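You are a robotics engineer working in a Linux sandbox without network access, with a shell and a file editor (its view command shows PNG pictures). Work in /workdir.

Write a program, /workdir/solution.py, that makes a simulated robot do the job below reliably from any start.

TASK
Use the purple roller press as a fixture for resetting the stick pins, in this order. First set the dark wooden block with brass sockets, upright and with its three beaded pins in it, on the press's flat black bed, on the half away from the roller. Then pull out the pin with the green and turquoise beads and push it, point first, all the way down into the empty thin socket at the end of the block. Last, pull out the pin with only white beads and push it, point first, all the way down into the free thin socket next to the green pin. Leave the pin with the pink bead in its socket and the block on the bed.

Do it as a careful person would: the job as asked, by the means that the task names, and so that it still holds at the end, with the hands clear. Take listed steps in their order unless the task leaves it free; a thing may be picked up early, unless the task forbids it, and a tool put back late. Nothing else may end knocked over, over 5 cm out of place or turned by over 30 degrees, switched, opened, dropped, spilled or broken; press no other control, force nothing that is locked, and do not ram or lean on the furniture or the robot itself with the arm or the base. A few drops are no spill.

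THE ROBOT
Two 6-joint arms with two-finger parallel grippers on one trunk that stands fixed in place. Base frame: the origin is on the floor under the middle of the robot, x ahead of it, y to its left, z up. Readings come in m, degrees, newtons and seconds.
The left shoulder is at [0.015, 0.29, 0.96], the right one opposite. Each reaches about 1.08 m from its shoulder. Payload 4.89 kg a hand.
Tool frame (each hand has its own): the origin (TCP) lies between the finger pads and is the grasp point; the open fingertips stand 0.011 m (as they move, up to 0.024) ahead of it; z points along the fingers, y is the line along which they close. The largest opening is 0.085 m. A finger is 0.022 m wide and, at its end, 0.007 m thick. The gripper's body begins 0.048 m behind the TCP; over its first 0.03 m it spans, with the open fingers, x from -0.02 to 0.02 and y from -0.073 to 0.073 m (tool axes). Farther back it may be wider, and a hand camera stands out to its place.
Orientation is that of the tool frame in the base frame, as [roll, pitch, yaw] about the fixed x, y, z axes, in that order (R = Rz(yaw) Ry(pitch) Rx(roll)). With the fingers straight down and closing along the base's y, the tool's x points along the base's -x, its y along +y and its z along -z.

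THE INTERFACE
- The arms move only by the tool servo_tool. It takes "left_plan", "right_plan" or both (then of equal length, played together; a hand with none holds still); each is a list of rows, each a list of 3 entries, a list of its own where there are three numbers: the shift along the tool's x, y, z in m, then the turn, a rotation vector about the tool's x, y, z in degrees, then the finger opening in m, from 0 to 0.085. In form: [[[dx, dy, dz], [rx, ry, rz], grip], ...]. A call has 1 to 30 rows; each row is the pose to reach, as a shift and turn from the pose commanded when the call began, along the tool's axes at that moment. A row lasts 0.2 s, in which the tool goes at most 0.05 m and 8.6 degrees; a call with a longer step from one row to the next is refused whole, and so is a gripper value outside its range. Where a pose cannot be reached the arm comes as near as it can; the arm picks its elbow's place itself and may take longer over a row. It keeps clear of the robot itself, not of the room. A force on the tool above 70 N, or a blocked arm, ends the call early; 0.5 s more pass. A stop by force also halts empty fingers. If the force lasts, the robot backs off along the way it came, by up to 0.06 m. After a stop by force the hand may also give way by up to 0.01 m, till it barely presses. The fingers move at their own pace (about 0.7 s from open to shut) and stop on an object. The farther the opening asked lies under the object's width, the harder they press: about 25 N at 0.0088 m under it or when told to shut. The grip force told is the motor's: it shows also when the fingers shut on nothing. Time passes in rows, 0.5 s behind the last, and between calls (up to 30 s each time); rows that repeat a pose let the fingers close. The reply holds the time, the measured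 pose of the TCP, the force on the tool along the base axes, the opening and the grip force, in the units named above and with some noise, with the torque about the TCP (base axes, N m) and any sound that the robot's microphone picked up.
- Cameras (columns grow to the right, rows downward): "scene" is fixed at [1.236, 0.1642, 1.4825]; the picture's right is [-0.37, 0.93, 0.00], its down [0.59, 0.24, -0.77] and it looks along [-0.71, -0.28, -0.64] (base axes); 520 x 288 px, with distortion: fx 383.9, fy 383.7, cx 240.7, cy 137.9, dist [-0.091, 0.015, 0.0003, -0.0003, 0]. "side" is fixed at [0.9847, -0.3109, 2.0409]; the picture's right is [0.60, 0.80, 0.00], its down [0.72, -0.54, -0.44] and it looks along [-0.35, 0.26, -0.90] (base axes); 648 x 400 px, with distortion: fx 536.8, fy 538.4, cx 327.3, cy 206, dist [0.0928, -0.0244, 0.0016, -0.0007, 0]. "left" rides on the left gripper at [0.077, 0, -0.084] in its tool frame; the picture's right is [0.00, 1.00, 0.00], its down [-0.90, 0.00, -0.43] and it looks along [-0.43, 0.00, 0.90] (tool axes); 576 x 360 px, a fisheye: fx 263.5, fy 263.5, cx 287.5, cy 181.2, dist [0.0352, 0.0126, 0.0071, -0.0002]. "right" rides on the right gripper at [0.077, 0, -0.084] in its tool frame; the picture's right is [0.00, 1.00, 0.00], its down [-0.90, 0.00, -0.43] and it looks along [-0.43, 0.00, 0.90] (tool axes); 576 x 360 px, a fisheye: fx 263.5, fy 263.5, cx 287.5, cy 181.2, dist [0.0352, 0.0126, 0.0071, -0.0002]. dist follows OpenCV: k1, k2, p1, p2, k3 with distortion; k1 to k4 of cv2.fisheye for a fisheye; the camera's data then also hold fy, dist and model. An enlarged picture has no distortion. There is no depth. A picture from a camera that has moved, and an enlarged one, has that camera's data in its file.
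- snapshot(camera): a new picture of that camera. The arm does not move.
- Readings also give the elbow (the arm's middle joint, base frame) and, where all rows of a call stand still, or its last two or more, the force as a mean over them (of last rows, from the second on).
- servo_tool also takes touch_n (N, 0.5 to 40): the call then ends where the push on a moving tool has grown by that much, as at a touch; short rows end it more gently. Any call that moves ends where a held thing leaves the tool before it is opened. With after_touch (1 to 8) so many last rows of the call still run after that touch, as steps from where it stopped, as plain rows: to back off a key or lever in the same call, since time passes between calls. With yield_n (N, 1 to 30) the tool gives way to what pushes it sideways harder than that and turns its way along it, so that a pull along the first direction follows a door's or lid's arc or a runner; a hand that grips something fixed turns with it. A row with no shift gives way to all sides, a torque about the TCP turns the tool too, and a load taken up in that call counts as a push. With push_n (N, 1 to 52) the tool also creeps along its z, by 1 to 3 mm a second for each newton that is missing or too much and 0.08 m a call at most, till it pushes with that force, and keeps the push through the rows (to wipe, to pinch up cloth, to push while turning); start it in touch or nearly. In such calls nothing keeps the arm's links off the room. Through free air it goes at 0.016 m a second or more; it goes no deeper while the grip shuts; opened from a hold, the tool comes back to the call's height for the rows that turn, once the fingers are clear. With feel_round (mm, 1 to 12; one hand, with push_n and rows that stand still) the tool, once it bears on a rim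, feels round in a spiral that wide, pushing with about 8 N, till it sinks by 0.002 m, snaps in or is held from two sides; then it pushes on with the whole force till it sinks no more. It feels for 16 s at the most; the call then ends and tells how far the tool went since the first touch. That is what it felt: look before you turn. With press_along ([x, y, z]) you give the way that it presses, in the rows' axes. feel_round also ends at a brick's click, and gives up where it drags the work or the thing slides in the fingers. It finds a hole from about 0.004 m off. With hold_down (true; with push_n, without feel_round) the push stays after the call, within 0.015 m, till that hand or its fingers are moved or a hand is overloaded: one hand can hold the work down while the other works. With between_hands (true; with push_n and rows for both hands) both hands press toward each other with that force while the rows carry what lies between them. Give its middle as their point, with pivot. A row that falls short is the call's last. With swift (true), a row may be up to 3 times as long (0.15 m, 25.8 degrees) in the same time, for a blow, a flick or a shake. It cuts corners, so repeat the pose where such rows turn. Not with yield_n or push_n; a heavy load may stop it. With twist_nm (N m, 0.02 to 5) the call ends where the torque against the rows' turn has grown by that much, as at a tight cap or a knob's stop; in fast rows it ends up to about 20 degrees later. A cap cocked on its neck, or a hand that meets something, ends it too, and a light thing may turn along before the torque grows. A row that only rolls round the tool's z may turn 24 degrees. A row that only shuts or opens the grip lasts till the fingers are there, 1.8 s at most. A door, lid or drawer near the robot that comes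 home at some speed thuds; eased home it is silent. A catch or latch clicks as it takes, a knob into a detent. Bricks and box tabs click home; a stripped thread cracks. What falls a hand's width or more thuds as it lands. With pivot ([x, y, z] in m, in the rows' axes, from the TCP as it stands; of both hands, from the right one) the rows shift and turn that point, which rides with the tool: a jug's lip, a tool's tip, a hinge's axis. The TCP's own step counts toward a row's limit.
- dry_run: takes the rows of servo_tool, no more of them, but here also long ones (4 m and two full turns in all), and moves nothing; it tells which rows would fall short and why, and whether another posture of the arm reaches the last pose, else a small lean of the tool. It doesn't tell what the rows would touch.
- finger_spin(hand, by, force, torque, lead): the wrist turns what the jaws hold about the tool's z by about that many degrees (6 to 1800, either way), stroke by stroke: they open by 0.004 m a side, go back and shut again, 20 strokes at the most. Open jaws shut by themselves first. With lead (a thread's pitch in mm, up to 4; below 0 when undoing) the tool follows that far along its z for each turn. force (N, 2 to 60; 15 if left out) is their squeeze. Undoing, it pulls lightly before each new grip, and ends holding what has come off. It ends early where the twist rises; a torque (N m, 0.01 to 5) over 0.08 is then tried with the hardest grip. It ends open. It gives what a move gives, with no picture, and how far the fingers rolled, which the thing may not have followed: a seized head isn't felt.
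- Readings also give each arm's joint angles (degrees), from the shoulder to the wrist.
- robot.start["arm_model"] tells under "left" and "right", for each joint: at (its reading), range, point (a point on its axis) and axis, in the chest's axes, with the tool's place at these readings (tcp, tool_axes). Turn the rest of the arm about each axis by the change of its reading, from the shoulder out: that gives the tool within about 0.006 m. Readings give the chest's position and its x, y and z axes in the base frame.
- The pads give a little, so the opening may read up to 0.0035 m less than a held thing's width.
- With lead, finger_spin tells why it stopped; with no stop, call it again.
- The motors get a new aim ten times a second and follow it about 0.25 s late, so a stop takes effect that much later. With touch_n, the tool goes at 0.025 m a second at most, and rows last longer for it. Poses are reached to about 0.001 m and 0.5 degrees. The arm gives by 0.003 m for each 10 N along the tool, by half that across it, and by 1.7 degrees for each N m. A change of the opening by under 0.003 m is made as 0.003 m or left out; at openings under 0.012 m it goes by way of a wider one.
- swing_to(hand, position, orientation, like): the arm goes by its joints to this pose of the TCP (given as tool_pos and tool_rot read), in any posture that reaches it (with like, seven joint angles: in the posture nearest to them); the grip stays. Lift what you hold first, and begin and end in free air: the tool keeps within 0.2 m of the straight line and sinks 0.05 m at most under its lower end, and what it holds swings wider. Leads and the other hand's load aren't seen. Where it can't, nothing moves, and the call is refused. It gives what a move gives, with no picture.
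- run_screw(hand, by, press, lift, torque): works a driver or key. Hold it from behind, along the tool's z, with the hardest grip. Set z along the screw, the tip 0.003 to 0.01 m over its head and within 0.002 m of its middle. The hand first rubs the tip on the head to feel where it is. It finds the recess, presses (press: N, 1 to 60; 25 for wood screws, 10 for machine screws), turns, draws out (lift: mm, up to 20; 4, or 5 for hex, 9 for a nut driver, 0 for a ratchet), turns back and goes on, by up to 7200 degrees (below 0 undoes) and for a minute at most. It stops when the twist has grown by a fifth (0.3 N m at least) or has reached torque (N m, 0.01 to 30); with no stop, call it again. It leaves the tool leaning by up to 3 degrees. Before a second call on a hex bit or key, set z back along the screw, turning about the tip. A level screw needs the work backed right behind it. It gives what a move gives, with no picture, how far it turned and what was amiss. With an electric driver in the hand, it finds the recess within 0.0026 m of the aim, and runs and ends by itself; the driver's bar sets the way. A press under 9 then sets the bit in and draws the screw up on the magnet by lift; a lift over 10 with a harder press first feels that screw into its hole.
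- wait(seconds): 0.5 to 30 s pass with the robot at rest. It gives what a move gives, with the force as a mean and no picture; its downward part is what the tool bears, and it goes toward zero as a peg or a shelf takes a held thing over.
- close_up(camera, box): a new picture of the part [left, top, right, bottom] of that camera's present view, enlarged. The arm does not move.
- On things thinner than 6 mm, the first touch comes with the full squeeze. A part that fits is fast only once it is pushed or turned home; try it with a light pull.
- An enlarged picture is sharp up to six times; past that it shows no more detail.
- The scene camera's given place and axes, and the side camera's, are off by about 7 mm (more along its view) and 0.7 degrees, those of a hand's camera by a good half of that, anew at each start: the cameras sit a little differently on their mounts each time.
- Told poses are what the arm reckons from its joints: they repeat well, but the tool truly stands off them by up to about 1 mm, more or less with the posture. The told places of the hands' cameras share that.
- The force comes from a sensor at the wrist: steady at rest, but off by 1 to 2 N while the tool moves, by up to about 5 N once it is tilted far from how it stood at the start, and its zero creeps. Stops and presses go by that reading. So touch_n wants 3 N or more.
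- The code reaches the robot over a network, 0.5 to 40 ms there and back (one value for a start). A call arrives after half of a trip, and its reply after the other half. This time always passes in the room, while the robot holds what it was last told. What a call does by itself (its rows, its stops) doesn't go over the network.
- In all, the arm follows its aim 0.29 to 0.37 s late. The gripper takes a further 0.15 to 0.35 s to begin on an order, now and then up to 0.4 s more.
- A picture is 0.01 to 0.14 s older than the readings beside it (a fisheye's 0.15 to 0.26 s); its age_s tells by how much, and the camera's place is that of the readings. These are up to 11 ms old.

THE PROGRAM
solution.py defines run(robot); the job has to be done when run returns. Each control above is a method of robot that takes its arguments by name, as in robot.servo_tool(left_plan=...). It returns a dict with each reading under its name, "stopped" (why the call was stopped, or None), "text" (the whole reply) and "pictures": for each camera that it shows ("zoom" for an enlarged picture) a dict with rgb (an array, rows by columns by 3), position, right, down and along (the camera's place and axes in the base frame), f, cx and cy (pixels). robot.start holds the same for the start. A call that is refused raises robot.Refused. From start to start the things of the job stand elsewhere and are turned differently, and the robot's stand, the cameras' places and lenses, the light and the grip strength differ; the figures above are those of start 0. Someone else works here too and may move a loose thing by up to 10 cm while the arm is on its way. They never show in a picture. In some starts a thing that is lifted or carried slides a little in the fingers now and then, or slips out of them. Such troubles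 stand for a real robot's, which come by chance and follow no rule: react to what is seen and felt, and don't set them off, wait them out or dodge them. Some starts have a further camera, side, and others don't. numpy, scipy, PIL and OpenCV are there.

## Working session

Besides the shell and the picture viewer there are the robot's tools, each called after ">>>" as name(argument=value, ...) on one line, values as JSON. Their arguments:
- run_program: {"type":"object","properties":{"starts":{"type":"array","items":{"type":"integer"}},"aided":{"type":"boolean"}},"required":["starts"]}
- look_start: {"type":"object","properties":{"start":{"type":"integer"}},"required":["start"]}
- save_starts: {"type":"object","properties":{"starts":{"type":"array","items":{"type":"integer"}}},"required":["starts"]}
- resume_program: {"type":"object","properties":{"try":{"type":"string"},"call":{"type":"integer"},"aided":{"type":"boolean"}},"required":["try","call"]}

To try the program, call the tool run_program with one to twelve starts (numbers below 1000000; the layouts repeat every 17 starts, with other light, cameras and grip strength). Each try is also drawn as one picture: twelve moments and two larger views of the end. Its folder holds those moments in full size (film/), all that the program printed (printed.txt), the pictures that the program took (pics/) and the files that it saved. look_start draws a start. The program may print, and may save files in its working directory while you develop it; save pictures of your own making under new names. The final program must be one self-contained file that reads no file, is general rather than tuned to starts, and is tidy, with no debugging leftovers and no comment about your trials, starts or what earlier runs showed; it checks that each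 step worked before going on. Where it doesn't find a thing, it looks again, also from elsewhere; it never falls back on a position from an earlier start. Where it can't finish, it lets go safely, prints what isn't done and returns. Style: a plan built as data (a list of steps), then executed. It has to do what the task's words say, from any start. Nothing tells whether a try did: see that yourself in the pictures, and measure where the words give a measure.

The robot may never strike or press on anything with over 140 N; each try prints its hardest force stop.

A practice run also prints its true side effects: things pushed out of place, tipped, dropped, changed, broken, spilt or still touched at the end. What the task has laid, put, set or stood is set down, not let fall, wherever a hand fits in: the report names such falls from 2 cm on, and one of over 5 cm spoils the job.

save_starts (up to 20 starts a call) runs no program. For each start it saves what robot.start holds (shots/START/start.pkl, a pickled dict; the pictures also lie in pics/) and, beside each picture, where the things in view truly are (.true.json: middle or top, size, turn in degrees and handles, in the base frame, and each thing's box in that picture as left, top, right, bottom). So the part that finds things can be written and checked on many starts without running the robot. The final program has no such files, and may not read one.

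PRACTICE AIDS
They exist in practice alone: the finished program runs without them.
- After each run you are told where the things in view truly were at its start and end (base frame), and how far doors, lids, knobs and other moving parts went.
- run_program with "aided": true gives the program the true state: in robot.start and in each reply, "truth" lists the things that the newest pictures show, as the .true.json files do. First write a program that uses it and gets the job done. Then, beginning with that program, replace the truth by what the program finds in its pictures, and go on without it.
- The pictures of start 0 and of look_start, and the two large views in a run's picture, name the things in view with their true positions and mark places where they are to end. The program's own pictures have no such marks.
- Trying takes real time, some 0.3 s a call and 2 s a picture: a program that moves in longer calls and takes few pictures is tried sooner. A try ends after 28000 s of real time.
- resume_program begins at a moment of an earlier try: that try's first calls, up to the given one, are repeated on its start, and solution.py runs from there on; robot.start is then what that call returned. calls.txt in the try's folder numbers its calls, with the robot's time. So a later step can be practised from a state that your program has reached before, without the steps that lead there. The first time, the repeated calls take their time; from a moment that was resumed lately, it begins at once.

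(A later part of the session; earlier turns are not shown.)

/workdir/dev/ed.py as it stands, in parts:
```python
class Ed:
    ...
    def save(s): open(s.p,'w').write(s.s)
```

>>> run_program(starts=[300,301,302,303,304,305,306,307,308,309,310,311])

```text
start 300: the program ran to its end; ended at 172 s after 124 calls; force stops 0; side effects: none; picture: runs/018_start300/film.png
truly, at the start (base frame, m): stick pin stand middle [0.825, -0.28, 0.78], turned -34.0 degrees; bed of the roller press top [0.699, 0.102, 0.812], turned -45.0 degrees; beaded stick pin middle [0.846, -0.275, 0.812], turned -34.0 degrees; narrow socket of the pin stand top [0.87, -0.293, 0.774], turned -34.0 degrees; beaded stick pin middle [0.796, -0.242, 0.812], turned -34.0 degrees; narrow socket of the pin stand top [0.845, -0.276, 0.774], turned -34.0 degrees; spray bottle trigger middle [0.476, 0.205, 0.985], turned to -0.0 degrees (shut 0.0, open 20.0); beaded stick pin middle [0.821, -0.258, 0.812], turned -34.0 degrees; spray bottle middle [0.467, 0.241, 0.895], turned 105.0 degrees; sponge middle [0.53, 0.106, 0.776]; press bed middle [0.708, 0.11, 0.806], slid to 0.0 (shut 0.0, open 0.165); rubber stamp middle [0.919, -0.353, 0.774], turned -45.0 degrees; sprung roller yoke middle [0.766, 0.168, 0.853], slid to -0.0 (shut 0.0, open 0.009); rubber stamp middle [0.955, -0.389, 0.774], turned -45.0 degrees; press roller middle [0.766, 0.168, 0.832], turned to -0.0 degrees (shut 0.0, open 360.0); roller press middle [0.767, 0.167, 0.843], turned -45.0 degrees
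truly, at the end (base frame, m): stick pin stand middle [0.676, 0.079, 0.832], turned -45.0 degrees; bed of the roller press top [0.699, 0.102, 0.812], turned -45.0 degrees; beaded stick pin middle [0.719, 0.056, 0.864], turned -73.0 degrees; narrow socket of the pin stand top [0.718, 0.057, 0.826], turned -45.0 degrees; beaded stick pin middle [0.695, 0.078, 0.864], turned -39.0 degrees; narrow socket of the pin stand top [0.696, 0.078, 0.826], turned -45.0 degrees; spray bottle trigger middle [0.476, 0.205, 0.985], turned to -0.0 degrees (shut 0.0, open 20.0); beaded stick pin middle [0.676, 0.101, 0.864], turned -45.0 degrees; sprung roller yoke middle [0.766, 0.168, 0.853], slid to -0.0 (shut 0.0, open 0.009); spray bottle middle [0.467, 0.241, 0.895], turned 105.0 degrees; press roller middle [0.766, 0.168, 0.832], turned to -0.0 degrees (shut 0.0, open 360.0); press bed middle [0.708, 0.11, 0.806], slid to 0.0 (shut 0.0, open 0.165); roller press middle [0.767, 0.167, 0.843], turned -45.0 degrees; press crank middle [0.849, 0.084, 0.833], turned to 0.0 degrees (shut 0.0, open 360.0); sponge middle [0.53, 0.106, 0.776]; chain-nose pliers middle [0.614, 0.393, 0.764], turned 37.0 degrees
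truly, parts that move: spray bottle trigger turns from 0 (shut) to 20 (open) degrees: -0 at the start, -0 to -0 on the way, -0 at the end; press bed slides from 0 (shut) to 165 (open) mm: 0 at the start, 0 to 0 on the way, 0 at the end; sprung roller yoke slides from 0 (shut) to 9 (open) mm: -0 at the start, -0 to -0 on the way, -0 at the end; press roller turns from 0 (shut) to 360 (open) degrees: -0 at the start, -0 to -0 on the way, -0 at the end; pliers arm turns from 0 (shut) to 26 (open) degrees: -0 at the start, -0 to -0 on the way, -0 at the end; press crank turns from 0 (shut) to 360 (open) degrees: 0 at the start, 0 to 0 on the way, 0 at the end
Done: the block is on the bed, with the green pin at its end and the white pin next to that.

start 301: the program ran to its end; ended at 171 s after 124 calls; force stops 0; side effects: none; picture: runs/018_start301/film.png
truly, at the start (base frame, m): stick pin stand middle [0.753, -0.194, 0.78], turned -55.0 degrees; bed of the roller press top [0.699, 0.102, 0.812], turned -45.0 degrees; beaded stick pin middle [0.775, -0.198, 0.812], turned -55.0 degrees; narrow socket of the pin stand top [0.79, -0.223, 0.774], turned -55.0 degrees; beaded stick pin middle [0.74, -0.148, 0.812], turned -55.0 degrees; narrow socket of the pin stand top [0.773, -0.198, 0.774], turned -55.0 degrees; spray bottle trigger middle [0.476, 0.205, 0.985], turned to -0.0 degrees (shut 0.0, open 20.0); spray bottle middle [0.467, 0.241, 0.895], turned 105.0 degrees; sponge middle [0.53, 0.106, 0.776]; press bed middle [0.708, 0.11, 0.806], slid to 0.0 (shut 0.0, open 0.165); sprung roller yoke middle [0.766, 0.168, 0.853], slid to -0.0 (shut 0.0, open 0.009); press roller middle [0.766, 0.168, 0.832], turned to -0.0 degrees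 (shut 0.0, open 360.0); roller press middle [0.767, 0.167, 0.843], turned -45.0 degrees; chain-nose pliers middle [0.614, 0.393, 0.764], turned 37.0 degrees; press crank middle [0.849, 0.084, 0.833], turned to 0.0 degrees (shut 0.0, open 360.0); pliers arm middle [0.586, 0.405, 0.764], turned to -0.0 degrees (shut 0.0, open 26.0)
truly, at the end (base frame, m): stick pin stand middle [0.675, 0.077, 0.832], turned -45.0 degrees; bed of the roller press top [0.699, 0.102, 0.812], turned -45.0 degrees; beaded stick pin middle [0.715, 0.057, 0.864], turned -46.0 degrees; narrow socket of the pin stand top [0.717, 0.056, 0.826], turned -45.0 degrees; beaded stick pin middle [0.695, 0.078, 0.864], turned -48.0 degrees; narrow socket of the pin stand top [0.696, 0.077, 0.826], turned -45.0 degrees; spray bottle trigger middle [0.476, 0.205, 0.985], turned to -0.0 degrees (shut 0.0, open 20.0); beaded stick pin middle [0.674, 0.1, 0.864], turned -45.0 degrees; sprung roller yoke middle [0.766, 0.168, 0.853], slid to -0.0 (shut 0.0, open 0.009); spray bottle middle [0.467, 0.241, 0.895], turned 105.0 degrees; press roller middle [0.766, 0.168, 0.832], turned to -0.0 degrees (shut 0.0, open 360.0); press bed middle [0.708, 0.11, 0.806], slid to -0.0 (shut 0.0, open 0.165); roller press middle [0.767, 0.167, 0.843], turned -45.0 degrees; press crank middle [0.849, 0.084, 0.833], turned to -0.0 degrees (shut 0.0, open 360.0); sponge middle [0.53, 0.106, 0.776]; chain-nose pliers middle [0.614, 0.393, 0.764], turned 37.0 degrees
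truly, parts that move: spray bottle trigger turns from 0 (shut) to 20 (open) degrees: -0 at the start, -0 to -0 on the way, -0 at the end; press bed slides from 0 (shut) to 165 (open) mm: 0 at the start, 0 to 0 on the way, -0 at the end; sprung roller yoke slides from 0 (shut) to 9 (open) mm: -0 at the start, -0 to -0 on the way, -0 at the end; press roller turns from 0 (shut) to 360 (open) degrees: -0 at the start, -0 to -0 on the way, -0 at the end; press crank turns from 0 (shut) to 360 (open) degrees: 0 at the start, 0 to 0 on the way, -0 at the end; pliers arm turns from 0 (shut) to 26 (open) degrees: -0 at the start, -0 to -0 on the way, -0 at the end
Done: the block is on the bed, with the green pin at its end and the white pin next to that.

start 302: the program ran to its end; ended at 181 s after 124 calls; force stops 0; side effects: none; picture: runs/018_start302/film.png
truly, at the start (base frame, m): stick pin stand middle [0.777, -0.139, 0.78], turned 146.0 degrees; bed of the roller press top [0.664, 0.208, 0.812], turned -45.0 degrees; beaded stick pin middle [0.756, -0.143, 0.812], turned 146.0 degrees; narrow socket of the pin stand top [0.732, -0.125, 0.774], turned 146.0 degrees; beaded stick pin middle [0.806, -0.177, 0.812], turned 146.0 degrees; narrow socket of the pin stand top [0.757, -0.142, 0.774], turned 146.0 degrees; spray bottle trigger middle [0.441, 0.311, 0.985], turned to -0.0 degrees (shut 0.0, open 20.0); spray bottle middle [0.431, 0.347, 0.895], turned 105.0 degrees; sponge middle [0.495, 0.212, 0.776]; press bed middle [0.672, 0.216, 0.806], slid to 0.0 (shut 0.0, open 0.165); sprung roller yoke middle [0.73, 0.274, 0.853], slid to -0.0 (shut 0.0, open 0.009); press roller middle [0.73, 0.274, 0.832], turned to -0.0 degrees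 (shut 0.0, open 360.0); roller press middle [0.732, 0.273, 0.843], turned -45.0 degrees; beaded stick pin middle [0.781, -0.16, 0.812], turned 146.0 degrees; press crank middle [0.814, 0.19, 0.833], turned to 0.0 degrees (shut 0.0, open 360.0); rubber stamp middle [0.884, -0.247, 0.774], turned -45.0 degrees
truly, at the end (base frame, m): stick pin stand middle [0.64, 0.184, 0.832], turned -45.0 degrees; bed of the roller press top [0.664, 0.208, 0.812], turned -45.0 degrees; beaded stick pin middle [0.681, 0.161, 0.864], turned -46.0 degrees; narrow socket of the pin stand top [0.681, 0.162, 0.826], turned -45.0 degrees; beaded stick pin middle [0.659, 0.184, 0.864], turned -46.0 degrees; narrow socket of the pin stand top [0.66, 0.183, 0.826], turned -45.0 degrees; spray bottle trigger middle [0.441, 0.311, 0.985], turned to -0.0 degrees (shut 0.0, open 20.0); beaded stick pin middle [0.64, 0.206, 0.864], turned -45.0 degrees; sprung roller yoke middle [0.73, 0.274, 0.853], slid to -0.0 (shut 0.0, open 0.009); spray bottle middle [0.431, 0.347, 0.895], turned 105.0 degrees; press roller middle [0.73, 0.274, 0.832], turned to -0.0 degrees (shut 0.0, open 360.0); press bed middle [0.672, 0.216, 0.806], slid to 0.0 (shut 0.0, open 0.165); roller press middle [0.732, 0.273, 0.843], turned -45.0 degrees; press crank middle [0.814, 0.19, 0.833], turned to 0.0 degrees (shut 0.0, open 360.0); sponge middle [0.495, 0.212, 0.776]; chain-nose pliers middle [0.579, 0.499, 0.764], turned 37.0 degrees
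truly, parts that move: spray bottle trigger turns from 0 (shut) to 20 (open) degrees: -0 at the start, -0 to -0 on the way, -0 at the end; press bed slides from 0 (shut) to 165 (open) mm: 0 at the start, 0 to 0 on the way, 0 at the end; sprung roller yoke slides from 0 (shut) to 9 (open) mm: -0 at the start, -0 to -0 on the way, -0 at the end; press roller turns from 0 (shut) to 360 (open) degrees: -0 at the start, -0 to -0 on the way, -0 at the end; press crank turns from 0 (shut) to 360 (open) degrees: 0 at the start, 0 to 0 on the way, 0 at the end; pliers arm turns from 0 (shut) to 26 (open) degrees: -0 at the start, -0 to -0 on the way, -0 at the end
Done: the block is on the bed, with the green pin at its end and the white pin next to that.

start 303: the program ran to its end; ended at 174 s after 120 calls; force stops 0; side effects: none; picture: runs/018_start303/film.png
truly, at the start (base frame, m): stick pin stand middle [0.752, -0.249, 0.78], turned 106.0 degrees; bed of the roller press top [0.699, 0.102, 0.812], turned -45.0 degrees; beaded stick pin middle [0.733, -0.239, 0.812], turned 106.0 degrees; narrow socket of the pin stand top [0.726, -0.21, 0.774], turned 106.0 degrees; beaded stick pin middle [0.749, -0.297, 0.812], turned 106.0 degrees; narrow socket of the pin stand top [0.734, -0.239, 0.774], turned 106.0 degrees; spray bottle trigger middle [0.476, 0.205, 0.985], turned to -0.0 degrees (shut 0.0, open 20.0); spray bottle middle [0.467, 0.241, 0.895], turned 105.0 degrees; sponge middle [0.53, 0.106, 0.776]; press bed middle [0.708, 0.11, 0.806], slid to 0.0 (shut 0.0, open 0.165); beaded stick pin middle [0.741, -0.268, 0.812], turned 106.0 degrees; sprung roller yoke middle [0.766, 0.168, 0.853], slid to -0.0 (shut 0.0, open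 0.009); press roller middle [0.766, 0.168, 0.832], turned to -0.0 degrees (shut 0.0, open 360.0); roller press middle [0.767, 0.167, 0.843], turned -45.0 degrees; press crank middle [0.849, 0.084, 0.833], turned to 0.0 degrees (shut 0.0, open 360.0); chain-nose pliers middle [0.614, 0.393, 0.764], turned 37.0 degrees
truly, at the end (base frame, m): stick pin stand middle [0.675, 0.078, 0.832], turned -45.0 degrees; bed of the roller press top [0.699, 0.102, 0.812], turned -45.0 degrees; beaded stick pin middle [0.718, 0.054, 0.864], turned -64.0 degrees; narrow socket of the pin stand top [0.717, 0.056, 0.826], turned -45.0 degrees; beaded stick pin middle [0.697, 0.078, 0.864], turned -60.0 degrees; narrow socket of the pin stand top [0.696, 0.077, 0.826], turned -45.0 degrees; spray bottle trigger middle [0.476, 0.205, 0.985], turned to -0.0 degrees (shut 0.0, open 20.0); beaded stick pin middle [0.676, 0.1, 0.864], turned -45.0 degrees; sprung roller yoke middle [0.766, 0.168, 0.853], slid to -0.0 (shut 0.0, open 0.009); spray bottle middle [0.467, 0.241, 0.895], turned 105.0 degrees; press roller middle [0.766, 0.168, 0.832], turned to -0.0 degrees (shut 0.0, open 360.0); press bed middle [0.708, 0.11, 0.806], slid to 0.0 (shut 0.0, open 0.165); roller press middle [0.767, 0.167, 0.843], turned -45.0 degrees; press crank middle [0.849, 0.084, 0.833], turned to 0.0 degrees (shut 0.0, open 360.0); sponge middle [0.53, 0.106, 0.776]; chain-nose pliers middle [0.614, 0.393, 0.764], turned 37.0 degrees
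truly, parts that move: spray bottle trigger turns from 0 (shut) to 20 (open) degrees: -0 at the start, -0 to -0 on the way, -0 at the end; press bed slides from 0 (shut) to 165 (open) mm: 0 at the start, 0 to 0 on the way, 0 at the end; sprung roller yoke slides from 0 (shut) to 9 (open) mm: -0 at the start, -0 to -0 on the way, -0 at the end; press roller turns from 0 (shut) to 360 (open) degrees: -0 at the start, -0 to -0 on the way, -0 at the end; press crank turns from 0 (shut) to 360 (open) degrees: 0 at the start, 0 to 0 on the way, 0 at the end; pliers arm turns from 0 (shut) to 26 (open) degrees: -0 at the start, -0 to -0 on the way, -0 at the end
Done: the block is on the bed, with the green pin at its end and the white pin next to that.

start 304: the program ran to its end; ended at 173 s after 121 calls; force stops 0; side effects: none; picture: runs/018_start304/film.png
truly, at the start (base frame, m): stick pin stand middle [0.665, -0.101, 0.78], turned -29.0 degrees; bed of the roller press top [0.664, 0.208, 0.812], turned -45.0 degrees; beaded stick pin middle [0.686, -0.094, 0.812], turned -29.0 degrees; narrow socket of the pin stand top [0.712, -0.11, 0.774], turned -29.0 degrees; beaded stick pin middle [0.634, -0.065, 0.812], turned -29.0 degrees; narrow socket of the pin stand top [0.685, -0.096, 0.774], turned -29.0 degrees; sprung roller yoke middle [0.73, 0.274, 0.853], slid to -0.0 (shut 0.0, open 0.009); press roller middle [0.73, 0.274, 0.832], turned to -0.0 degrees (shut 0.0, open 360.0); press bed middle [0.672, 0.216, 0.806], slid to 0.0 (shut 0.0, open 0.165); roller press middle [0.732, 0.273, 0.843], turned -45.0 degrees; press crank middle [0.814, 0.19, 0.833], turned to 0.0 degrees (shut 0.0, open 360.0); spray bottle trigger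 middle [0.441, 0.311, 0.985], turned to -0.0 degrees (shut 0.0, open 20.0); sponge middle [0.495, 0.212, 0.776]; spray bottle middle [0.431, 0.347, 0.895], turned 105.0 degrees; beaded stick pin middle [0.659, -0.08, 0.812], turned -29.0 degrees; leaf charm middle [0.892, 0.089, 0.765], turned -106.0 degrees
truly, at the end (base frame, m): stick pin stand middle [0.64, 0.184, 0.832], turned -45.0 degrees; bed of the roller press top [0.664, 0.208, 0.812], turned -45.0 degrees; beaded stick pin middle [0.682, 0.161, 0.864], turned -46.0 degrees; narrow socket of the pin stand top [0.682, 0.163, 0.826], turned -45.0 degrees; beaded stick pin middle [0.659, 0.185, 0.864], turned -46.0 degrees; narrow socket of the pin stand top [0.661, 0.184, 0.826], turned -45.0 degrees; spray bottle trigger middle [0.441, 0.311, 0.985], turned to -0.0 degrees (shut 0.0, open 20.0); beaded stick pin middle [0.639, 0.207, 0.864], turned -44.0 degrees; sprung roller yoke middle [0.73, 0.274, 0.853], slid to -0.0 (shut 0.0, open 0.009); spray bottle middle [0.431, 0.347, 0.895], turned 105.0 degrees; press roller middle [0.73, 0.274, 0.832], turned to -0.0 degrees (shut 0.0, open 360.0); press bed middle [0.672, 0.216, 0.806], slid to 0.0 (shut 0.0, open 0.165); roller press middle [0.732, 0.273, 0.843], turned -45.0 degrees; press crank middle [0.814, 0.19, 0.833], turned to 0.0 degrees (shut 0.0, open 360.0); sponge middle [0.495, 0.212, 0.776]; chain-nose pliers middle [0.579, 0.499, 0.764], turned 37.0 degrees
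truly, parts that move: sprung roller yoke slides from 0 (shut) to 9 (open) mm: -0 at the start, -0 to -0 on the way, -0 at the end; press roller turns from 0 (shut) to 360 (open) degrees: -0 at the start, -0 to -0 on the way, -0 at the end; press bed slides from 0 (shut) to 165 (open) mm: 0 at the start, 0 to 0 on the way, 0 at the end; press crank turns from 0 (shut) to 360 (open) degrees: 0 at the start, 0 to 0 on the way, 0 at the end; spray bottle trigger turns from 0 (shut) to 20 (open) degrees: -0 at the start, -0 to -0 on the way, -0 at the end; pliers arm turns from 0 (shut) to 26 (open) degrees: -0 at the start, -0 to -0 on the way, -0 at the end
Done: the block is on the bed, with the green pin at its end and the white pin next to that.

start 305: the program ran to its end; ended at 176 s after 117 calls; force stops 0; side effects: none; picture: runs/018_start305/film.png
truly, at the start (base frame, m): stick pin stand middle [0.803, -0.255, 0.78], turned 108.0 degrees; bed of the roller press top [0.699, 0.172, 0.812], turned -45.0 degrees; beaded stick pin middle [0.783, -0.245, 0.812], turned 108.0 degrees; narrow socket of the pin stand top [0.776, -0.216, 0.774], turned 108.0 degrees; beaded stick pin middle [0.801, -0.303, 0.812], turned 108.0 degrees; narrow socket of the pin stand top [0.785, -0.245, 0.774], turned 108.0 degrees; spray bottle trigger middle [0.476, 0.276, 0.985], turned to -0.0 degrees (shut 0.0, open 20.0); spray bottle middle [0.467, 0.311, 0.895], turned 105.0 degrees; sponge middle [0.53, 0.177, 0.776]; press bed middle [0.708, 0.181, 0.806], slid to 0.0 (shut 0.0, open 0.165); sprung roller yoke middle [0.765, 0.239, 0.853], slid to -0.0 (shut 0.0, open 0.009); press roller middle [0.765, 0.239, 0.832], turned to -0.0 degrees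 (shut 0.0, open 360.0); roller press middle [0.767, 0.237, 0.843], turned -45.0 degrees; beaded stick pin middle [0.793, -0.274, 0.812], turned 108.0 degrees; press crank middle [0.849, 0.155, 0.833], turned to 0.0 degrees (shut 0.0, open 360.0)
truly, at the end (base frame, m): stick pin stand middle [0.675, 0.148, 0.832], turned -44.0 degrees; bed of the roller press top [0.699, 0.172, 0.812], turned -45.0 degrees; beaded stick pin middle [0.719, 0.127, 0.864], turned -57.0 degrees; narrow socket of the pin stand top [0.717, 0.126, 0.826], turned -44.0 degrees; beaded stick pin middle [0.694, 0.148, 0.864], turned -40.0 degrees; narrow socket of the pin stand top [0.696, 0.147, 0.826], turned -44.0 degrees; spray bottle trigger middle [0.476, 0.276, 0.985], turned to -0.0 degrees (shut 0.0, open 20.0); beaded stick pin middle [0.675, 0.17, 0.864], turned -44.0 degrees; sprung roller yoke middle [0.765, 0.239, 0.853], slid to -0.0 (shut 0.0, open 0.009); spray bottle middle [0.467, 0.311, 0.895], turned 105.0 degrees; press roller middle [0.765, 0.239, 0.832], turned to -0.0 degrees (shut 0.0, open 360.0); press bed middle [0.708, 0.181, 0.806], slid to 0.0 (shut 0.0, open 0.165); roller press middle [0.767, 0.237, 0.843], turned -45.0 degrees; press crank middle [0.849, 0.155, 0.833], turned to 0.0 degrees (shut 0.0, open 360.0); sponge middle [0.53, 0.177, 0.776]; chain-nose pliers middle [0.614, 0.463, 0.764], turned 37.0 degrees
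truly, parts that move: spray bottle trigger turns from 0 (shut) to 20 (open) degrees: -0 at the start, -0 to -0 on the way, -0 at the end; press bed slides from 0 (shut) to 165 (open) mm: 0 at the start, 0 to 0 on the way, 0 at the end; sprung roller yoke slides from 0 (shut) to 9 (open) mm: -0 at the start, -0 to -0 on the way, -0 at the end; press roller turns from 0 (shut) to 360 (open) degrees: -0 at the start, -0 to -0 on the way, -0 at the end; press crank turns from 0 (shut) to 360 (open) degrees: 0 at the start, 0 to 0 on the way, 0 at the end; pliers arm turns from 0 (shut) to 26 (open) degrees: -0 at the start, -0 to -0 on the way, -0 at the end
Done: the block is on the bed, with the green pin at its end and the white pin next to that.

start 306: the program ran to its end; ended at 177 s after 124 calls; force stops 0; side effects: none; picture: runs/018_start306/film.png
truly, at the start (base frame, m): stick pin stand middle [0.691, -0.097, 0.78], turned 170.0 degrees; bed of the roller press top [0.628, 0.172, 0.812], turned -45.0 degrees; beaded stick pin middle [0.673, -0.109, 0.812], turned 170.0 degrees; narrow socket of the pin stand top [0.644, -0.102, 0.774], turned 170.0 degrees; beaded stick pin middle [0.732, -0.12, 0.812], turned 170.0 degrees; narrow socket of the pin stand top [0.674, -0.108, 0.774], turned 170.0 degrees; spray bottle trigger middle [0.405, 0.276, 0.985], turned to -0.0 degrees (shut 0.0, open 20.0); press bed middle [0.637, 0.181, 0.806], slid to 0.0 (shut 0.0, open 0.165); sprung roller yoke middle [0.695, 0.239, 0.853], slid to -0.0 (shut 0.0, open 0.009); sponge middle [0.46, 0.177, 0.776]; press roller middle [0.695, 0.239, 0.832], turned to -0.0 degrees (shut 0.0, open 360.0); roller press middle [0.696, 0.237, 0.843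], turned -45.0 degrees; press crank middle [0.779, 0.155, 0.833], turned to 0.0 degrees (shut 0.0, open 360.0); spray bottle middle [0.396, 0.311, 0.895], turned 105.0 degrees; beaded stick pin middle [0.703, -0.115, 0.812], turned 170.0 degrees; leaf charm middle [0.857, 0.054, 0.765], turned -106.0 degrees
truly, at the end (base frame, m): stick pin stand middle [0.605, 0.149, 0.832], turned -45.0 degrees; bed of the roller press top [0.628, 0.172, 0.812], turned -45.0 degrees; beaded stick pin middle [0.646, 0.126, 0.864], turned -48.0 degrees; narrow socket of the pin stand top [0.646, 0.128, 0.826], turned -45.0 degrees; beaded stick pin middle [0.624, 0.15, 0.864], turned -47.0 degrees; narrow socket of the pin stand top [0.625, 0.149, 0.826], turned -45.0 degrees; spray bottle trigger middle [0.405, 0.276, 0.985], turned to -0.0 degrees (shut 0.0, open 20.0); beaded stick pin middle [0.605, 0.171, 0.864], turned -45.0 degrees; sprung roller yoke middle [0.695, 0.239, 0.853], slid to -0.0 (shut 0.0, open 0.009); spray bottle middle [0.396, 0.311, 0.895], turned 105.0 degrees; press roller middle [0.695, 0.239, 0.832], turned to -0.0 degrees (shut 0.0, open 360.0); press bed middle [0.637, 0.181, 0.806], slid to 0.0 (shut 0.0, open 0.165); roller press middle [0.696, 0.237, 0.843], turned -45.0 degrees; press crank middle [0.779, 0.155, 0.833], turned to 0.0 degrees (shut 0.0, open 360.0); sponge middle [0.46, 0.177, 0.776]; chain-nose pliers middle [0.544, 0.463, 0.764], turned 37.0 degrees
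truly, parts that move: spray bottle trigger turns from 0 (shut) to 20 (open) degrees: -0 at the start, -0 to -0 on the way, -0 at the end; press bed slides from 0 (shut) to 165 (open) mm: 0 at the start, 0 to 0 on the way, 0 at the end; sprung roller yoke slides from 0 (shut) to 9 (open) mm: -0 at the start, -0 to -0 on the way, -0 at the end; press roller turns from 0 (shut) to 360 (open) degrees: -0 at the start, -0 to -0 on the way, -0 at the end; press crank turns from 0 (shut) to 360 (open) degrees: 0 at the start, 0 to 0 on the way, 0 at the end; pliers arm turns from 0 (shut) to 26 (open) degrees: -0 at the start, -0 to -0 on the way, -0 at the end
Done: the block is on the bed, with the green pin at its end and the white pin next to that.

start 307: the program ran to its end; ended at 187 s after 125 calls; force stops 0; side effects: none; picture: runs/018_start307/film.png
truly, at the start (base frame, m): stick pin stand middle [0.782, -0.319, 0.78], turned -151.0 degrees; bed of the roller press top [0.664, 0.137, 0.812], turned -45.0 degrees; beaded stick pin middle [0.777, -0.34, 0.812], turned -151.0 degrees; narrow socket of the pin stand top [0.75, -0.353, 0.774], turned -151.0 degrees; beaded stick pin middle [0.829, -0.311, 0.812], turned -151.0 degrees; narrow socket of the pin stand top [0.776, -0.339, 0.774], turned -151.0 degrees; press bed middle [0.672, 0.145, 0.806], slid to 0.0 (shut 0.0, open 0.165); sprung roller yoke middle [0.73, 0.203, 0.853], slid to -0.0 (shut 0.0, open 0.009); press roller middle [0.73, 0.203, 0.832], turned to -0.0 degrees (shut 0.0, open 360.0); roller press middle [0.732, 0.202, 0.843], turned -45.0 degrees; press crank middle [0.814, 0.12, 0.833], turned to 0.0 degrees (shut 0.0, open 360.0); spray bottle trigger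 middle [0.441, 0.241, 0.985], turned to -0.0 degrees (shut 0.0, open 20.0); sponge middle [0.495, 0.142, 0.776]; spray bottle middle [0.431, 0.276, 0.895], turned 105.0 degrees; leaf charm middle [0.892, 0.019, 0.765], turned -106.0 degrees; charm dish middle [0.914, 0.012, 0.77], turned -45.0 degrees
truly, at the end (base frame, m): stick pin stand middle [0.64, 0.113, 0.832], turned -45.0 degrees; bed of the roller press top [0.664, 0.137, 0.812], turned -45.0 degrees; beaded stick pin middle [0.681, 0.09, 0.864], turned -46.0 degrees; narrow socket of the pin stand top [0.682, 0.091, 0.826], turned -45.0 degrees; beaded stick pin middle [0.661, 0.114, 0.864], turned -46.0 degrees; narrow socket of the pin stand top [0.661, 0.113, 0.826], turned -45.0 degrees; spray bottle trigger middle [0.441, 0.241, 0.985], turned to -0.0 degrees (shut 0.0, open 20.0); beaded stick pin middle [0.641, 0.135, 0.864], turned -45.0 degrees; sprung roller yoke middle [0.73, 0.203, 0.853], slid to -0.0 (shut 0.0, open 0.009); spray bottle middle [0.431, 0.276, 0.895], turned 105.0 degrees; press roller middle [0.73, 0.203, 0.832], turned to -0.0 degrees (shut 0.0, open 360.0); press bed middle [0.672, 0.145, 0.806], slid to 0.0 (shut 0.0, open 0.165); roller press middle [0.732, 0.202, 0.843], turned -45.0 degrees; press crank middle [0.814, 0.12, 0.833], turned to 0.0 degrees (shut 0.0, open 360.0); sponge middle [0.495, 0.142, 0.776]; chain-nose pliers middle [0.579, 0.428, 0.764], turned 37.0 degrees
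truly, parts that move: press bed slides from 0 (shut) to 165 (open) mm: 0 at the start, 0 to 0 on the way, 0 at the end; sprung roller yoke slides from 0 (shut) to 9 (open) mm: -0 at the start, -0 to -0 on the way, -0 at the end; press roller turns from 0 (shut) to 360 (open) degrees: -0 at the start, -0 to -0 on the way, -0 at the end; press crank turns from 0 (shut) to 360 (open) degrees: 0 at the start, 0 to 0 on the way, 0 at the end; spray bottle trigger turns from 0 (shut) to 20 (open) degrees: -0 at the start, -0 to -0 on the way, -0 at the end; pliers arm turns from 0 (shut) to 26 (open) degrees: -0 at the start, -0 to -0 on the way, -0 at the end
Done: the block is on the bed, with the green pin at its end and the white pin next to that.

start 308: the program ran to its end; ended at 181 s after 127 calls; force stops 0; side effects: none; picture: runs/018_start308/film.png
truly, at the start (base frame, m): stick pin stand middle [0.918, -0.253, 0.78], turned 137.0 degrees; bed of the roller press top [0.664, 0.137, 0.812], turned -45.0 degrees; beaded stick pin middle [0.896, -0.254, 0.812], turned 137.0 degrees; narrow socket of the pin stand top [0.875, -0.232, 0.774], turned 137.0 degrees; beaded stick pin middle [0.94, -0.295, 0.812], turned 137.0 degrees; narrow socket of the pin stand top [0.897, -0.253, 0.774], turned 137.0 degrees; spray bottle trigger middle [0.441, 0.241, 0.985], turned to -0.0 degrees (shut 0.0, open 20.0); press bed middle [0.672, 0.145, 0.806], slid to 0.0 (shut 0.0, open 0.165); sprung roller yoke middle [0.73, 0.203, 0.853], slid to -0.0 (shut 0.0, open 0.009); sponge middle [0.495, 0.142, 0.776]; spray bottle middle [0.431, 0.276, 0.895], turned 105.0 degrees; press roller middle [0.73, 0.203, 0.832], turned to -0.0 degrees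 (shut 0.0, open 360.0); roller press middle [0.732, 0.202, 0.843], turned -45.0 degrees; press crank middle [0.814, 0.12, 0.833], turned to 0.0 degrees (shut 0.0, open 360.0); rubber stamp middle [0.884, -0.318, 0.774], turned -45.0 degrees; beaded stick pin middle [0.919, -0.275, 0.812], turned 137.0 degrees
truly, at the end (base frame, m): stick pin stand middle [0.639, 0.114, 0.832], turned -44.0 degrees; bed of the roller press top [0.664, 0.137, 0.812], turned -45.0 degrees; beaded stick pin middle [0.681, 0.091, 0.864], turned -46.0 degrees; narrow socket of the pin stand top [0.681, 0.093, 0.826], turned -44.0 degrees; beaded stick pin middle [0.658, 0.113, 0.864], turned -45.0 degrees; narrow socket of the pin stand top [0.66, 0.114, 0.826], turned -44.0 degrees; spray bottle trigger middle [0.441, 0.241, 0.985], turned to -0.0 degrees (shut 0.0, open 20.0); beaded stick pin middle [0.638, 0.137, 0.864], turned -44.0 degrees; sprung roller yoke middle [0.73, 0.203, 0.853], slid to -0.0 (shut 0.0, open 0.009); spray bottle middle [0.431, 0.276, 0.895], turned 105.0 degrees; press roller middle [0.73, 0.203, 0.832], turned to -0.0 degrees (shut 0.0, open 360.0); press bed middle [0.672, 0.145, 0.806], slid to 0.0 (shut 0.0, open 0.165); roller press middle [0.732, 0.202, 0.843], turned -45.0 degrees; press crank middle [0.814, 0.12, 0.833], turned to 0.0 degrees (shut 0.0, open 360.0); sponge middle [0.495, 0.142, 0.776]; chain-nose pliers middle [0.579, 0.428, 0.764], turned 37.0 degrees
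truly, parts that move: spray bottle trigger turns from 0 (shut) to 20 (open) degrees: -0 at the start, -0 to -0 on the way, -0 at the end; press bed slides from 0 (shut) to 165 (open) mm: 0 at the start, 0 to 0 on the way, 0 at the end; sprung roller yoke slides from 0 (shut) to 9 (open) mm: -0 at the start, -0 to -0 on the way, -0 at the end; press roller turns from 0 (shut) to 360 (open) degrees: -0 at the start, -0 to -0 on the way, -0 at the end; press crank turns from 0 (shut) to 360 (open) degrees: 0 at the start, 0 to 0 on the way, 0 at the end; pliers arm turns from 0 (shut) to 26 (open) degrees: -0 at the start, -0 to -0 on the way, -0 at the end
Done: the block is on the bed, with the green pin at its end and the white pin next to that.

start 309: the program ran to its end; ended at 185 s after 124 calls; force stops 0; side effects: none; picture: runs/018_start309/film.png
truly, at the start (base frame, m): stick pin stand middle [0.767, -0.122, 0.78], turned -110.0 degrees; bed of the roller press top [0.664, 0.137, 0.812], turned -45.0 degrees; beaded stick pin middle [0.776, -0.141, 0.812], turned -110.0 degrees; narrow socket of the pin stand top [0.765, -0.169, 0.774], turned -110.0 degrees; beaded stick pin middle [0.796, -0.085, 0.812], turned -110.0 degrees; narrow socket of the pin stand top [0.775, -0.14, 0.774], turned -110.0 degrees; spray bottle trigger middle [0.441, 0.24, 0.985], turned to -0.0 degrees (shut 0.0, open 20.0); sprung roller yoke middle [0.73, 0.203, 0.853], slid to -0.0 (shut 0.0, open 0.009); press bed middle [0.672, 0.145, 0.806], slid to 0.0 (shut 0.0, open 0.165); spray bottle middle [0.431, 0.276, 0.895], turned 105.0 degrees; press roller middle [0.73, 0.203, 0.832], turned to -0.0 degrees (shut 0.0, open 360.0); roller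 press middle [0.732, 0.202, 0.843], turned -45.0 degrees; sponge middle [0.495, 0.141, 0.776]; press crank middle [0.814, 0.119, 0.833], turned to 0.0 degrees (shut 0.0, open 360.0); beaded stick pin middle [0.786, -0.112, 0.812], turned -110.0 degrees; chain-nose pliers middle [0.579, 0.428, 0.764], turned 37.0 degrees
truly, at the end (base frame, m): stick pin stand middle [0.64, 0.114, 0.832], turned -45.0 degrees; bed of the roller press top [0.664, 0.137, 0.812], turned -45.0 degrees; beaded stick pin middle [0.682, 0.09, 0.864], turned -46.0 degrees; narrow socket of the pin stand top [0.682, 0.092, 0.826], turned -45.0 degrees; beaded stick pin middle [0.659, 0.113, 0.864], turned -47.0 degrees; narrow socket of the pin stand top [0.661, 0.113, 0.826], turned -45.0 degrees; spray bottle trigger middle [0.441, 0.24, 0.985], turned to -0.0 degrees (shut 0.0, open 20.0); beaded stick pin middle [0.639, 0.136, 0.864], turned -45.0 degrees; sprung roller yoke middle [0.73, 0.203, 0.853], slid to -0.0 (shut 0.0, open 0.009); spray bottle middle [0.431, 0.276, 0.895], turned 105.0 degrees; press roller middle [0.73, 0.203, 0.832], turned to -0.0 degrees (shut 0.0, open 360.0); press bed middle [0.672, 0.145, 0.806], slid to 0.0 (shut 0.0, open 0.165); roller press middle [0.732, 0.202, 0.843], turned -45.0 degrees; press crank middle [0.814, 0.119, 0.833], turned to 0.0 degrees (shut 0.0, open 360.0); sponge middle [0.495, 0.141, 0.776]; chain-nose pliers middle [0.579, 0.428, 0.764], turned 37.0 degrees
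truly, parts that move: spray bottle trigger turns from 0 (shut) to 20 (open) degrees: -0 at the start, -0 to -0 on the way, -0 at the end; sprung roller yoke slides from 0 (shut) to 9 (open) mm: -0 at the start, -0 to -0 on the way, -0 at the end; press bed slides from 0 (shut) to 165 (open) mm: 0 at the start, 0 to 0 on the way, 0 at the end; press roller turns from 0 (shut) to 360 (open) degrees: -0 at the start, -0 to -0 on the way, -0 at the end; press crank turns from 0 (shut) to 360 (open) degrees: 0 at the start, 0 to 0 on the way, 0 at the end; pliers arm turns from 0 (shut) to 26 (open) degrees: -0 at the start, -0 to -0 on the way, -0 at the end
Done: the block is on the bed, with the green pin at its end and the white pin next to that.

start 310: the program ran to its end; ended at 173 s after 123 calls; force stops 0; side effects: none; picture: runs/018_start310/film.png
truly, at the start (base frame, m): stick pin stand middle [0.709, -0.172, 0.78], turned 76.0 degrees; bed of the roller press top [0.628, 0.102, 0.812], turned -45.0 degrees; beaded stick pin middle [0.697, -0.154, 0.812], turned 76.0 degrees; narrow socket of the pin stand top [0.706, -0.125, 0.774], turned 76.0 degrees; beaded stick pin middle [0.683, -0.212, 0.812], turned 76.0 degrees; narrow socket of the pin stand top [0.699, -0.154, 0.774], turned 76.0 degrees; spray bottle trigger middle [0.405, 0.205, 0.985], turned to -0.0 degrees (shut 0.0, open 20.0); press bed middle [0.637, 0.11, 0.806], slid to 0.0 (shut 0.0, open 0.165); sprung roller yoke middle [0.695, 0.168, 0.853], slid to -0.0 (shut 0.0, open 0.009); press roller middle [0.695, 0.168, 0.832], turned to -0.0 degrees (shut 0.0, open 360.0); sponge middle [0.46, 0.106, 0.776]; roller press middle [0.696, 0.167, 0.843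], turned -45.0 degrees; spray bottle middle [0.396, 0.241, 0.895], turned 105.0 degrees; press crank middle [0.779, 0.084, 0.833], turned to 0.0 degrees (shut 0.0, open 360.0); beaded stick pin middle [0.69, -0.183, 0.812], turned 76.0 degrees; chain-nose pliers middle [0.544, 0.393, 0.764], turned 37.0 degrees
truly, at the end (base frame, m): stick pin stand middle [0.605, 0.078, 0.832], turned -45.0 degrees; bed of the roller press top [0.628, 0.102, 0.812], turned -45.0 degrees; beaded stick pin middle [0.648, 0.059, 0.864], turned -48.0 degrees; narrow socket of the pin stand top [0.647, 0.057, 0.826], turned -45.0 degrees; beaded stick pin middle [0.624, 0.078, 0.864], turned -46.0 degrees; narrow socket of the pin stand top [0.626, 0.078, 0.826], turned -45.0 degrees; spray bottle trigger middle [0.405, 0.205, 0.985], turned to -0.0 degrees (shut 0.0, open 20.0); beaded stick pin middle [0.603, 0.1, 0.864], turned -42.0 degrees; sprung roller yoke middle [0.695, 0.168, 0.853], slid to -0.0 (shut 0.0, open 0.009); spray bottle middle [0.396, 0.241, 0.895], turned 105.0 degrees; press roller middle [0.695, 0.168, 0.832], turned to -0.0 degrees (shut 0.0, open 360.0); press bed middle [0.637, 0.11, 0.806], slid to -0.0 (shut 0.0, open 0.165); roller press middle [0.696, 0.167, 0.843], turned -45.0 degrees; press crank middle [0.779, 0.084, 0.833], turned to -0.0 degrees (shut 0.0, open 360.0); sponge middle [0.46, 0.106, 0.776]; chain-nose pliers middle [0.544, 0.393, 0.764], turned 37.0 degrees
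truly, parts that move: spray bottle trigger turns from 0 (shut) to 20 (open) degrees: -0 at the start, -0 to -0 on the way, -0 at the end; press bed slides from 0 (shut) to 165 (open) mm: 0 at the start, 0 to 0 on the way, -0 at the end; sprung roller yoke slides from 0 (shut) to 9 (open) mm: -0 at the start, -0 to -0 on the way, -0 at the end; press roller turns from 0 (shut) to 360 (open) degrees: -0 at the start, -0 to -0 on the way, -0 at the end; press crank turns from 0 (shut) to 360 (open) degrees: 0 at the start, 0 to 0 on the way, -0 at the end; pliers arm turns from 0 (shut) to 26 (open) degrees: -0 at the start, -0 to -0 on the way, -0 at the end
Done: the block is on the bed, with the green pin at its end and the white pin next to that.

start 311: the program ran to its end; ended at 178 s after 124 calls; force stops 0; side effects: none; picture: runs/018_start311/film.png
truly, at the start (base frame, m): stick pin stand middle [0.811, -0.255, 0.78], turned -21.0 degrees; bed of the roller press top [0.699, 0.102, 0.812], turned -45.0 degrees; beaded stick pin middle [0.831, -0.246, 0.812], turned -21.0 degrees; narrow socket of the pin stand top [0.858, -0.258, 0.774], turned -21.0 degrees; beaded stick pin middle [0.775, -0.224, 0.812], turned -21.0 degrees; narrow socket of the pin stand top [0.83, -0.247, 0.774], turned -21.0 degrees; spray bottle trigger middle [0.476, 0.205, 0.985], turned to -0.0 degrees (shut 0.0, open 20.0); sponge middle [0.53, 0.106, 0.776]; spray bottle middle [0.467, 0.241, 0.895], turned 105.0 degrees; press bed middle [0.708, 0.11, 0.806], slid to 0.0 (shut 0.0, open 0.165); sprung roller yoke middle [0.766, 0.168, 0.853], slid to -0.0 (shut 0.0, open 0.009); press roller middle [0.766, 0.168, 0.832], turned to -0.0 degrees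 (shut 0.0, open 360.0); roller press middle [0.767, 0.167, 0.843], turned -45.0 degrees; press crank middle [0.849, 0.084, 0.833], turned to 0.0 degrees (shut 0.0, open 360.0); beaded stick pin middle [0.802, -0.235, 0.812], turned -21.0 degrees; chain-nose pliers middle [0.614, 0.393, 0.764], turned 37.0 degrees
truly, at the end (base frame, m): stick pin stand middle [0.676, 0.078, 0.832], turned -45.0 degrees; bed of the roller press top [0.699, 0.102, 0.812], turned -45.0 degrees; beaded stick pin middle [0.719, 0.057, 0.864], turned -48.0 degrees; narrow socket of the pin stand top [0.717, 0.056, 0.826], turned -45.0 degrees; beaded stick pin middle [0.696, 0.079, 0.864], turned -47.0 degrees; narrow socket of the pin stand top [0.696, 0.077, 0.826], turned -45.0 degrees; spray bottle trigger middle [0.476, 0.205, 0.985], turned to -0.0 degrees (shut 0.0, open 20.0); beaded stick pin middle [0.675, 0.1, 0.864], turned -45.0 degrees; sprung roller yoke middle [0.766, 0.168, 0.853], slid to -0.0 (shut 0.0, open 0.009); spray bottle middle [0.467, 0.241, 0.895], turned 105.0 degrees; press roller middle [0.766, 0.168, 0.832], turned to -0.0 degrees (shut 0.0, open 360.0); press bed middle [0.708, 0.11, 0.806], slid to 0.0 (shut 0.0, open 0.165); roller press middle [0.767, 0.167, 0.843], turned -45.0 degrees; press crank middle [0.849, 0.084, 0.833], turned to 0.0 degrees (shut 0.0, open 360.0); sponge middle [0.53, 0.106, 0.776]; chain-nose pliers middle [0.614, 0.393, 0.764], turned 37.0 degrees
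truly, parts that move: spray bottle trigger turns from 0 (shut) to 20 (open) degrees: -0 at the start, -0 to -0 on the way, -0 at the end; press bed slides from 0 (shut) to 165 (open) mm: 0 at the start, 0 to 0 on the way, 0 at the end; sprung roller yoke slides from 0 (shut) to 9 (open) mm: -0 at the start, -0 to -0 on the way, -0 at the end; press roller turns from 0 (shut) to 360 (open) degrees: -0 at the start, -0 to -0 on the way, -0 at the end; press crank turns from 0 (shut) to 360 (open) degrees: 0 at the start, 0 to 0 on the way, 0 at the end; pliers arm turns from 0 (shut) to 26 (open) degrees: -0 at the start, -0 to -0 on the way, -0 at the end
Done: the block is on the bed, with the green pin at its end and the white pin next to that.
```

```bash
cd /workdir; ls runs/018_start300 runs/018_start300/film; ls runs/018_start300/pics | tail -12; echo; for s in $(seq 300 311); do echo "== $s: $(cat runs/018_start$s/printed.txt | tr '\n' '|' | cut -c1-200)"; done; echo; head -c 1800 runs/018_start300/calls.txt; echo; grep -il "left the tool\|leaves\|thud\|slip\|slid" runs/018_start3*/calls.txt
```

```text
runs/018_start300:
calls.txt
film
film.png
pics
printed.txt
solution.py

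runs/018_start300/film:
00_0s.png
01_11s.png
02_25s.png
03_40s.png
04_51s.png
05_70s.png
06_83s.png
07_104s.png
08_119s.png
09_135s.png
10_160s.png
11_172s.png
125_zoom.json
125_zoom.png
128_zoom.json
128_zoom.png
129_zoom.json
129_zoom.png
132_zoom.json
132_zoom.png
133_zoom.json
133_zoom.png
143_zoom.json
143_zoom.png

== 300: Done: the block is on the bed, with the green pin at its end and the white pin next to that.|
== 301: Done: the block is on the bed, with the green pin at its end and the white pin next to that.|
== 302: Done: the block is on the bed, with the green pin at its end and the white pin next to that.|
== 303: Done: the block is on the bed, with the green pin at its end and the white pin next to that.|
== 304: Done: the block is on the bed, with the green pin at its end and the white pin next to that.|
== 305: Done: the block is on the bed, with the green pin at its end and the white pin next to that.|
== 306: Done: the block is on the bed, with the green pin at its end and the white pin next to that.|
== 307: Done: the block is on the bed, with the green pin at its end and the white pin next to that.|
== 308: Done: the block is on the bed, with the green pin at its end and the white pin next to that.|
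== 309: Done: the block is on the bed, with the green pin at its end and the white pin next to that.|
== 310: Done: the block is on the bed, with the green pin at its end and the white pin next to that.|
== 311: Done: the block is on the bed, with the green pin at its end and the white pin next to that.|

1 0.1 s dry_run
2 1.2 s servo_tool
3 5.1 s servo_tool
4 5.1 s dry_run
5 7.1 s servo_tool
6 9.4 s servo_tool
7 11.4 s servo_tool
8 11.5 s snapshot
9 11.5 s snapshot
10 13.5 s servo_tool
11 13.6 s snapshot
12 13.6 s snapshot
13 17.4 s dry_run
14 19.2 s servo_tool
15 19.2 s close_up
16 19.7 s dry_run
17 24.7 s servo_tool
18 24.7 s close_up
19 24.9 s dry_run
20 28.3 s servo_tool
21 28.4 s close_up
22 28.6 s dry_run
23 32.0 s servo_tool
24 32.0 s close_up
25 36.4 s dry_run
26 39.5 s servo_tool
27 39.6 s close_up
28 40.6 s dry_run
29 44.4 s servo_tool
30 44.4 s close_up
31 45.3 s dry_run
32 45.4 s dry_run
33 45.4 s dry_run
34 51.2 s servo_tool
35 52.8 s servo_tool
36 55.2 s servo_tool
37 57.0 s servo_tool
38 57.0 s close_up
39 61.8 s servo_tool
40 61.8 s close_up
41 63.7 s servo_tool
42 63.8 s close_up
43 66.2 s servo_tool
44 66.2 s close_up
45 70.2 s servo_tool
46 70.2 s close_up
47 71.7 s servo_tool
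48 71.8 s close_up
49 73.9 s servo_tool
50 73.9 s close_up
51 74.1 s close_up
52 77.1 s servo_tool
53 77.2 s close_up
54 78.7 s servo_tool
55 81.3 s servo_tool
56 81.3 s close_up
57 83.2 s servo_tool
58 83.3 s dry_run
59 85.5 s servo_tool
60 85.5 s dry_run
61 87.5 s servo_tool
62 87.5 s dry_run
63 93.3 s servo_tool
64 95.3 s servo_tool
65 95.4 s close_up
66 95.6 s close_up
67 98.5 s servo_tool
68 98.5 s close_up
69 102.0 s servo_tool
70 104.0 s servo_tool
71 106.6 s servo_tool
72 107.8 s servo_tool
73 109.2 s servo_tool
74 110.8 s servo_tool
75 112.6 s servo_tool
76 112.7 s close_up
77 112.8 s close_up
78 114.3 s servo_tool
79 114.3 s close_up
80 114.5 s close_up
81 116.1 s servo_tool
82 119.3 s servo_tool
83 119.3 s close_up
84 119.4 s close_up
85 123.6 s servo_tool
86 125.4 s servo_tool
87 125.5 s dry_run
88 127.7 s servo_tool
89 127.7 s dry_run
90 129.1 s servo_tool
91 129.1 
```

View /workdir/runs/018_start300/film.png

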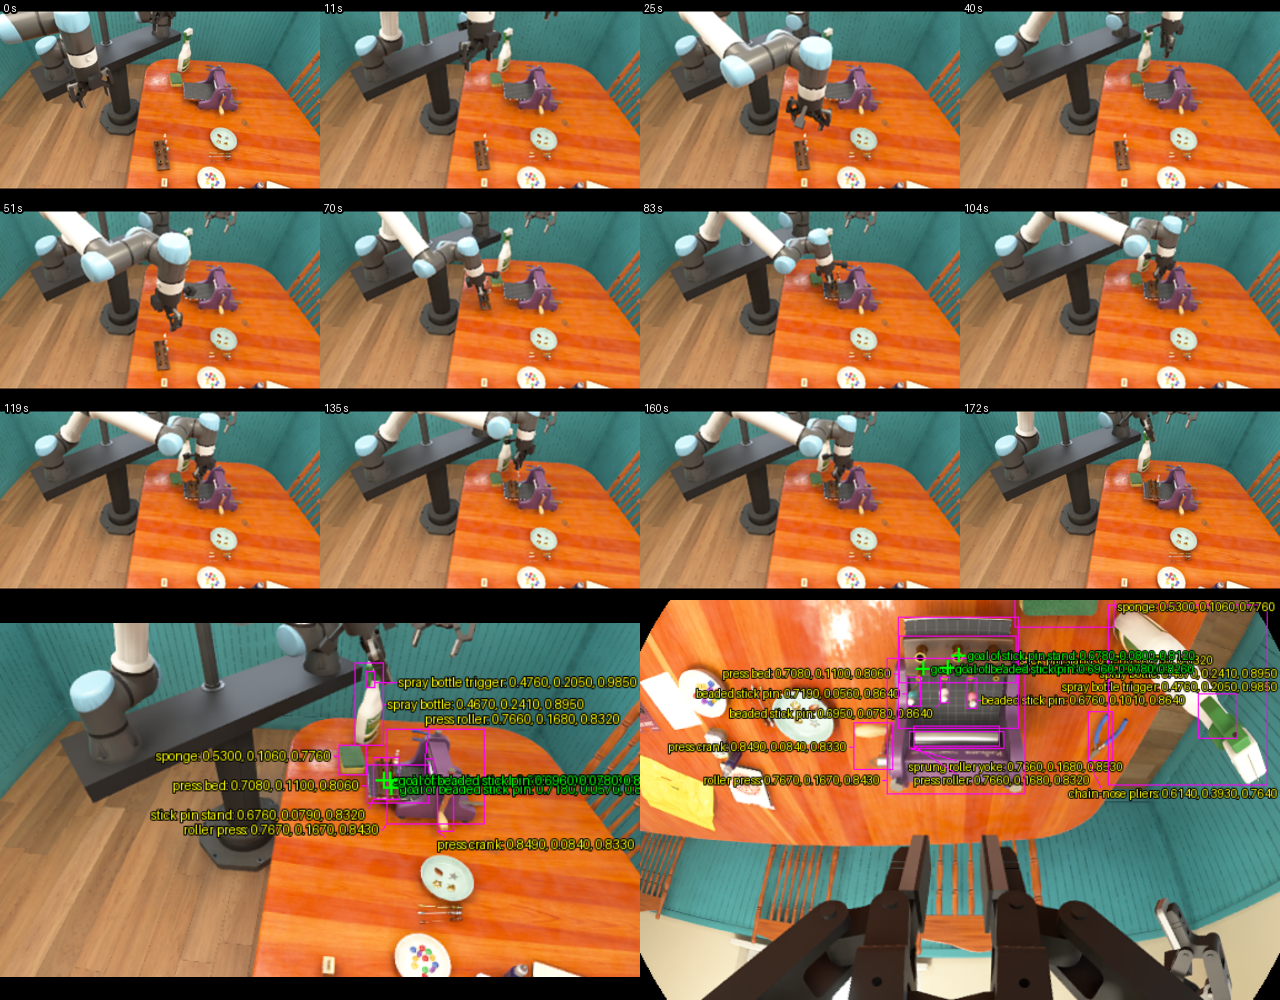

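```bash
cd /workdir; python3 - <<'EOF'
import glob
from PIL import Image, ImageDraw
W,H=480,330
m=Image.new('RGB',(W*4,H*3))
for i,s in enumerate(range(300,312)):
    f=sorted(glob.glob(f'runs/018_start{s}/pics/*_zoom.png'))[-1]
    im=Image.open(f).convert('RGB'); im.thumbnail((W,H))
    ImageDraw.Draw(im).text((4,4),str(s),fill=(255,255,0))
    m.paste(im,((i%4)*W,(i//4)*H))
m.save('dev/final12.jpg',quality=90)
EOF
cmp solution.py runs/018_start311/solution.py && echo same; grep -n "#" solution.py | grep -i "start \|trial\|run \|earlier\|debug" ; grep -n "truth\|print(" solution.py
```

```text
same
1051:            print(f"Could not {step.what}: {trouble}")
1058:                print("Not done: " + "; ".join(job.unfinished() or [step.what]))
1061:    print("Done: the block is on the bed, with the green pin at its end and the white pin next to that.")
```

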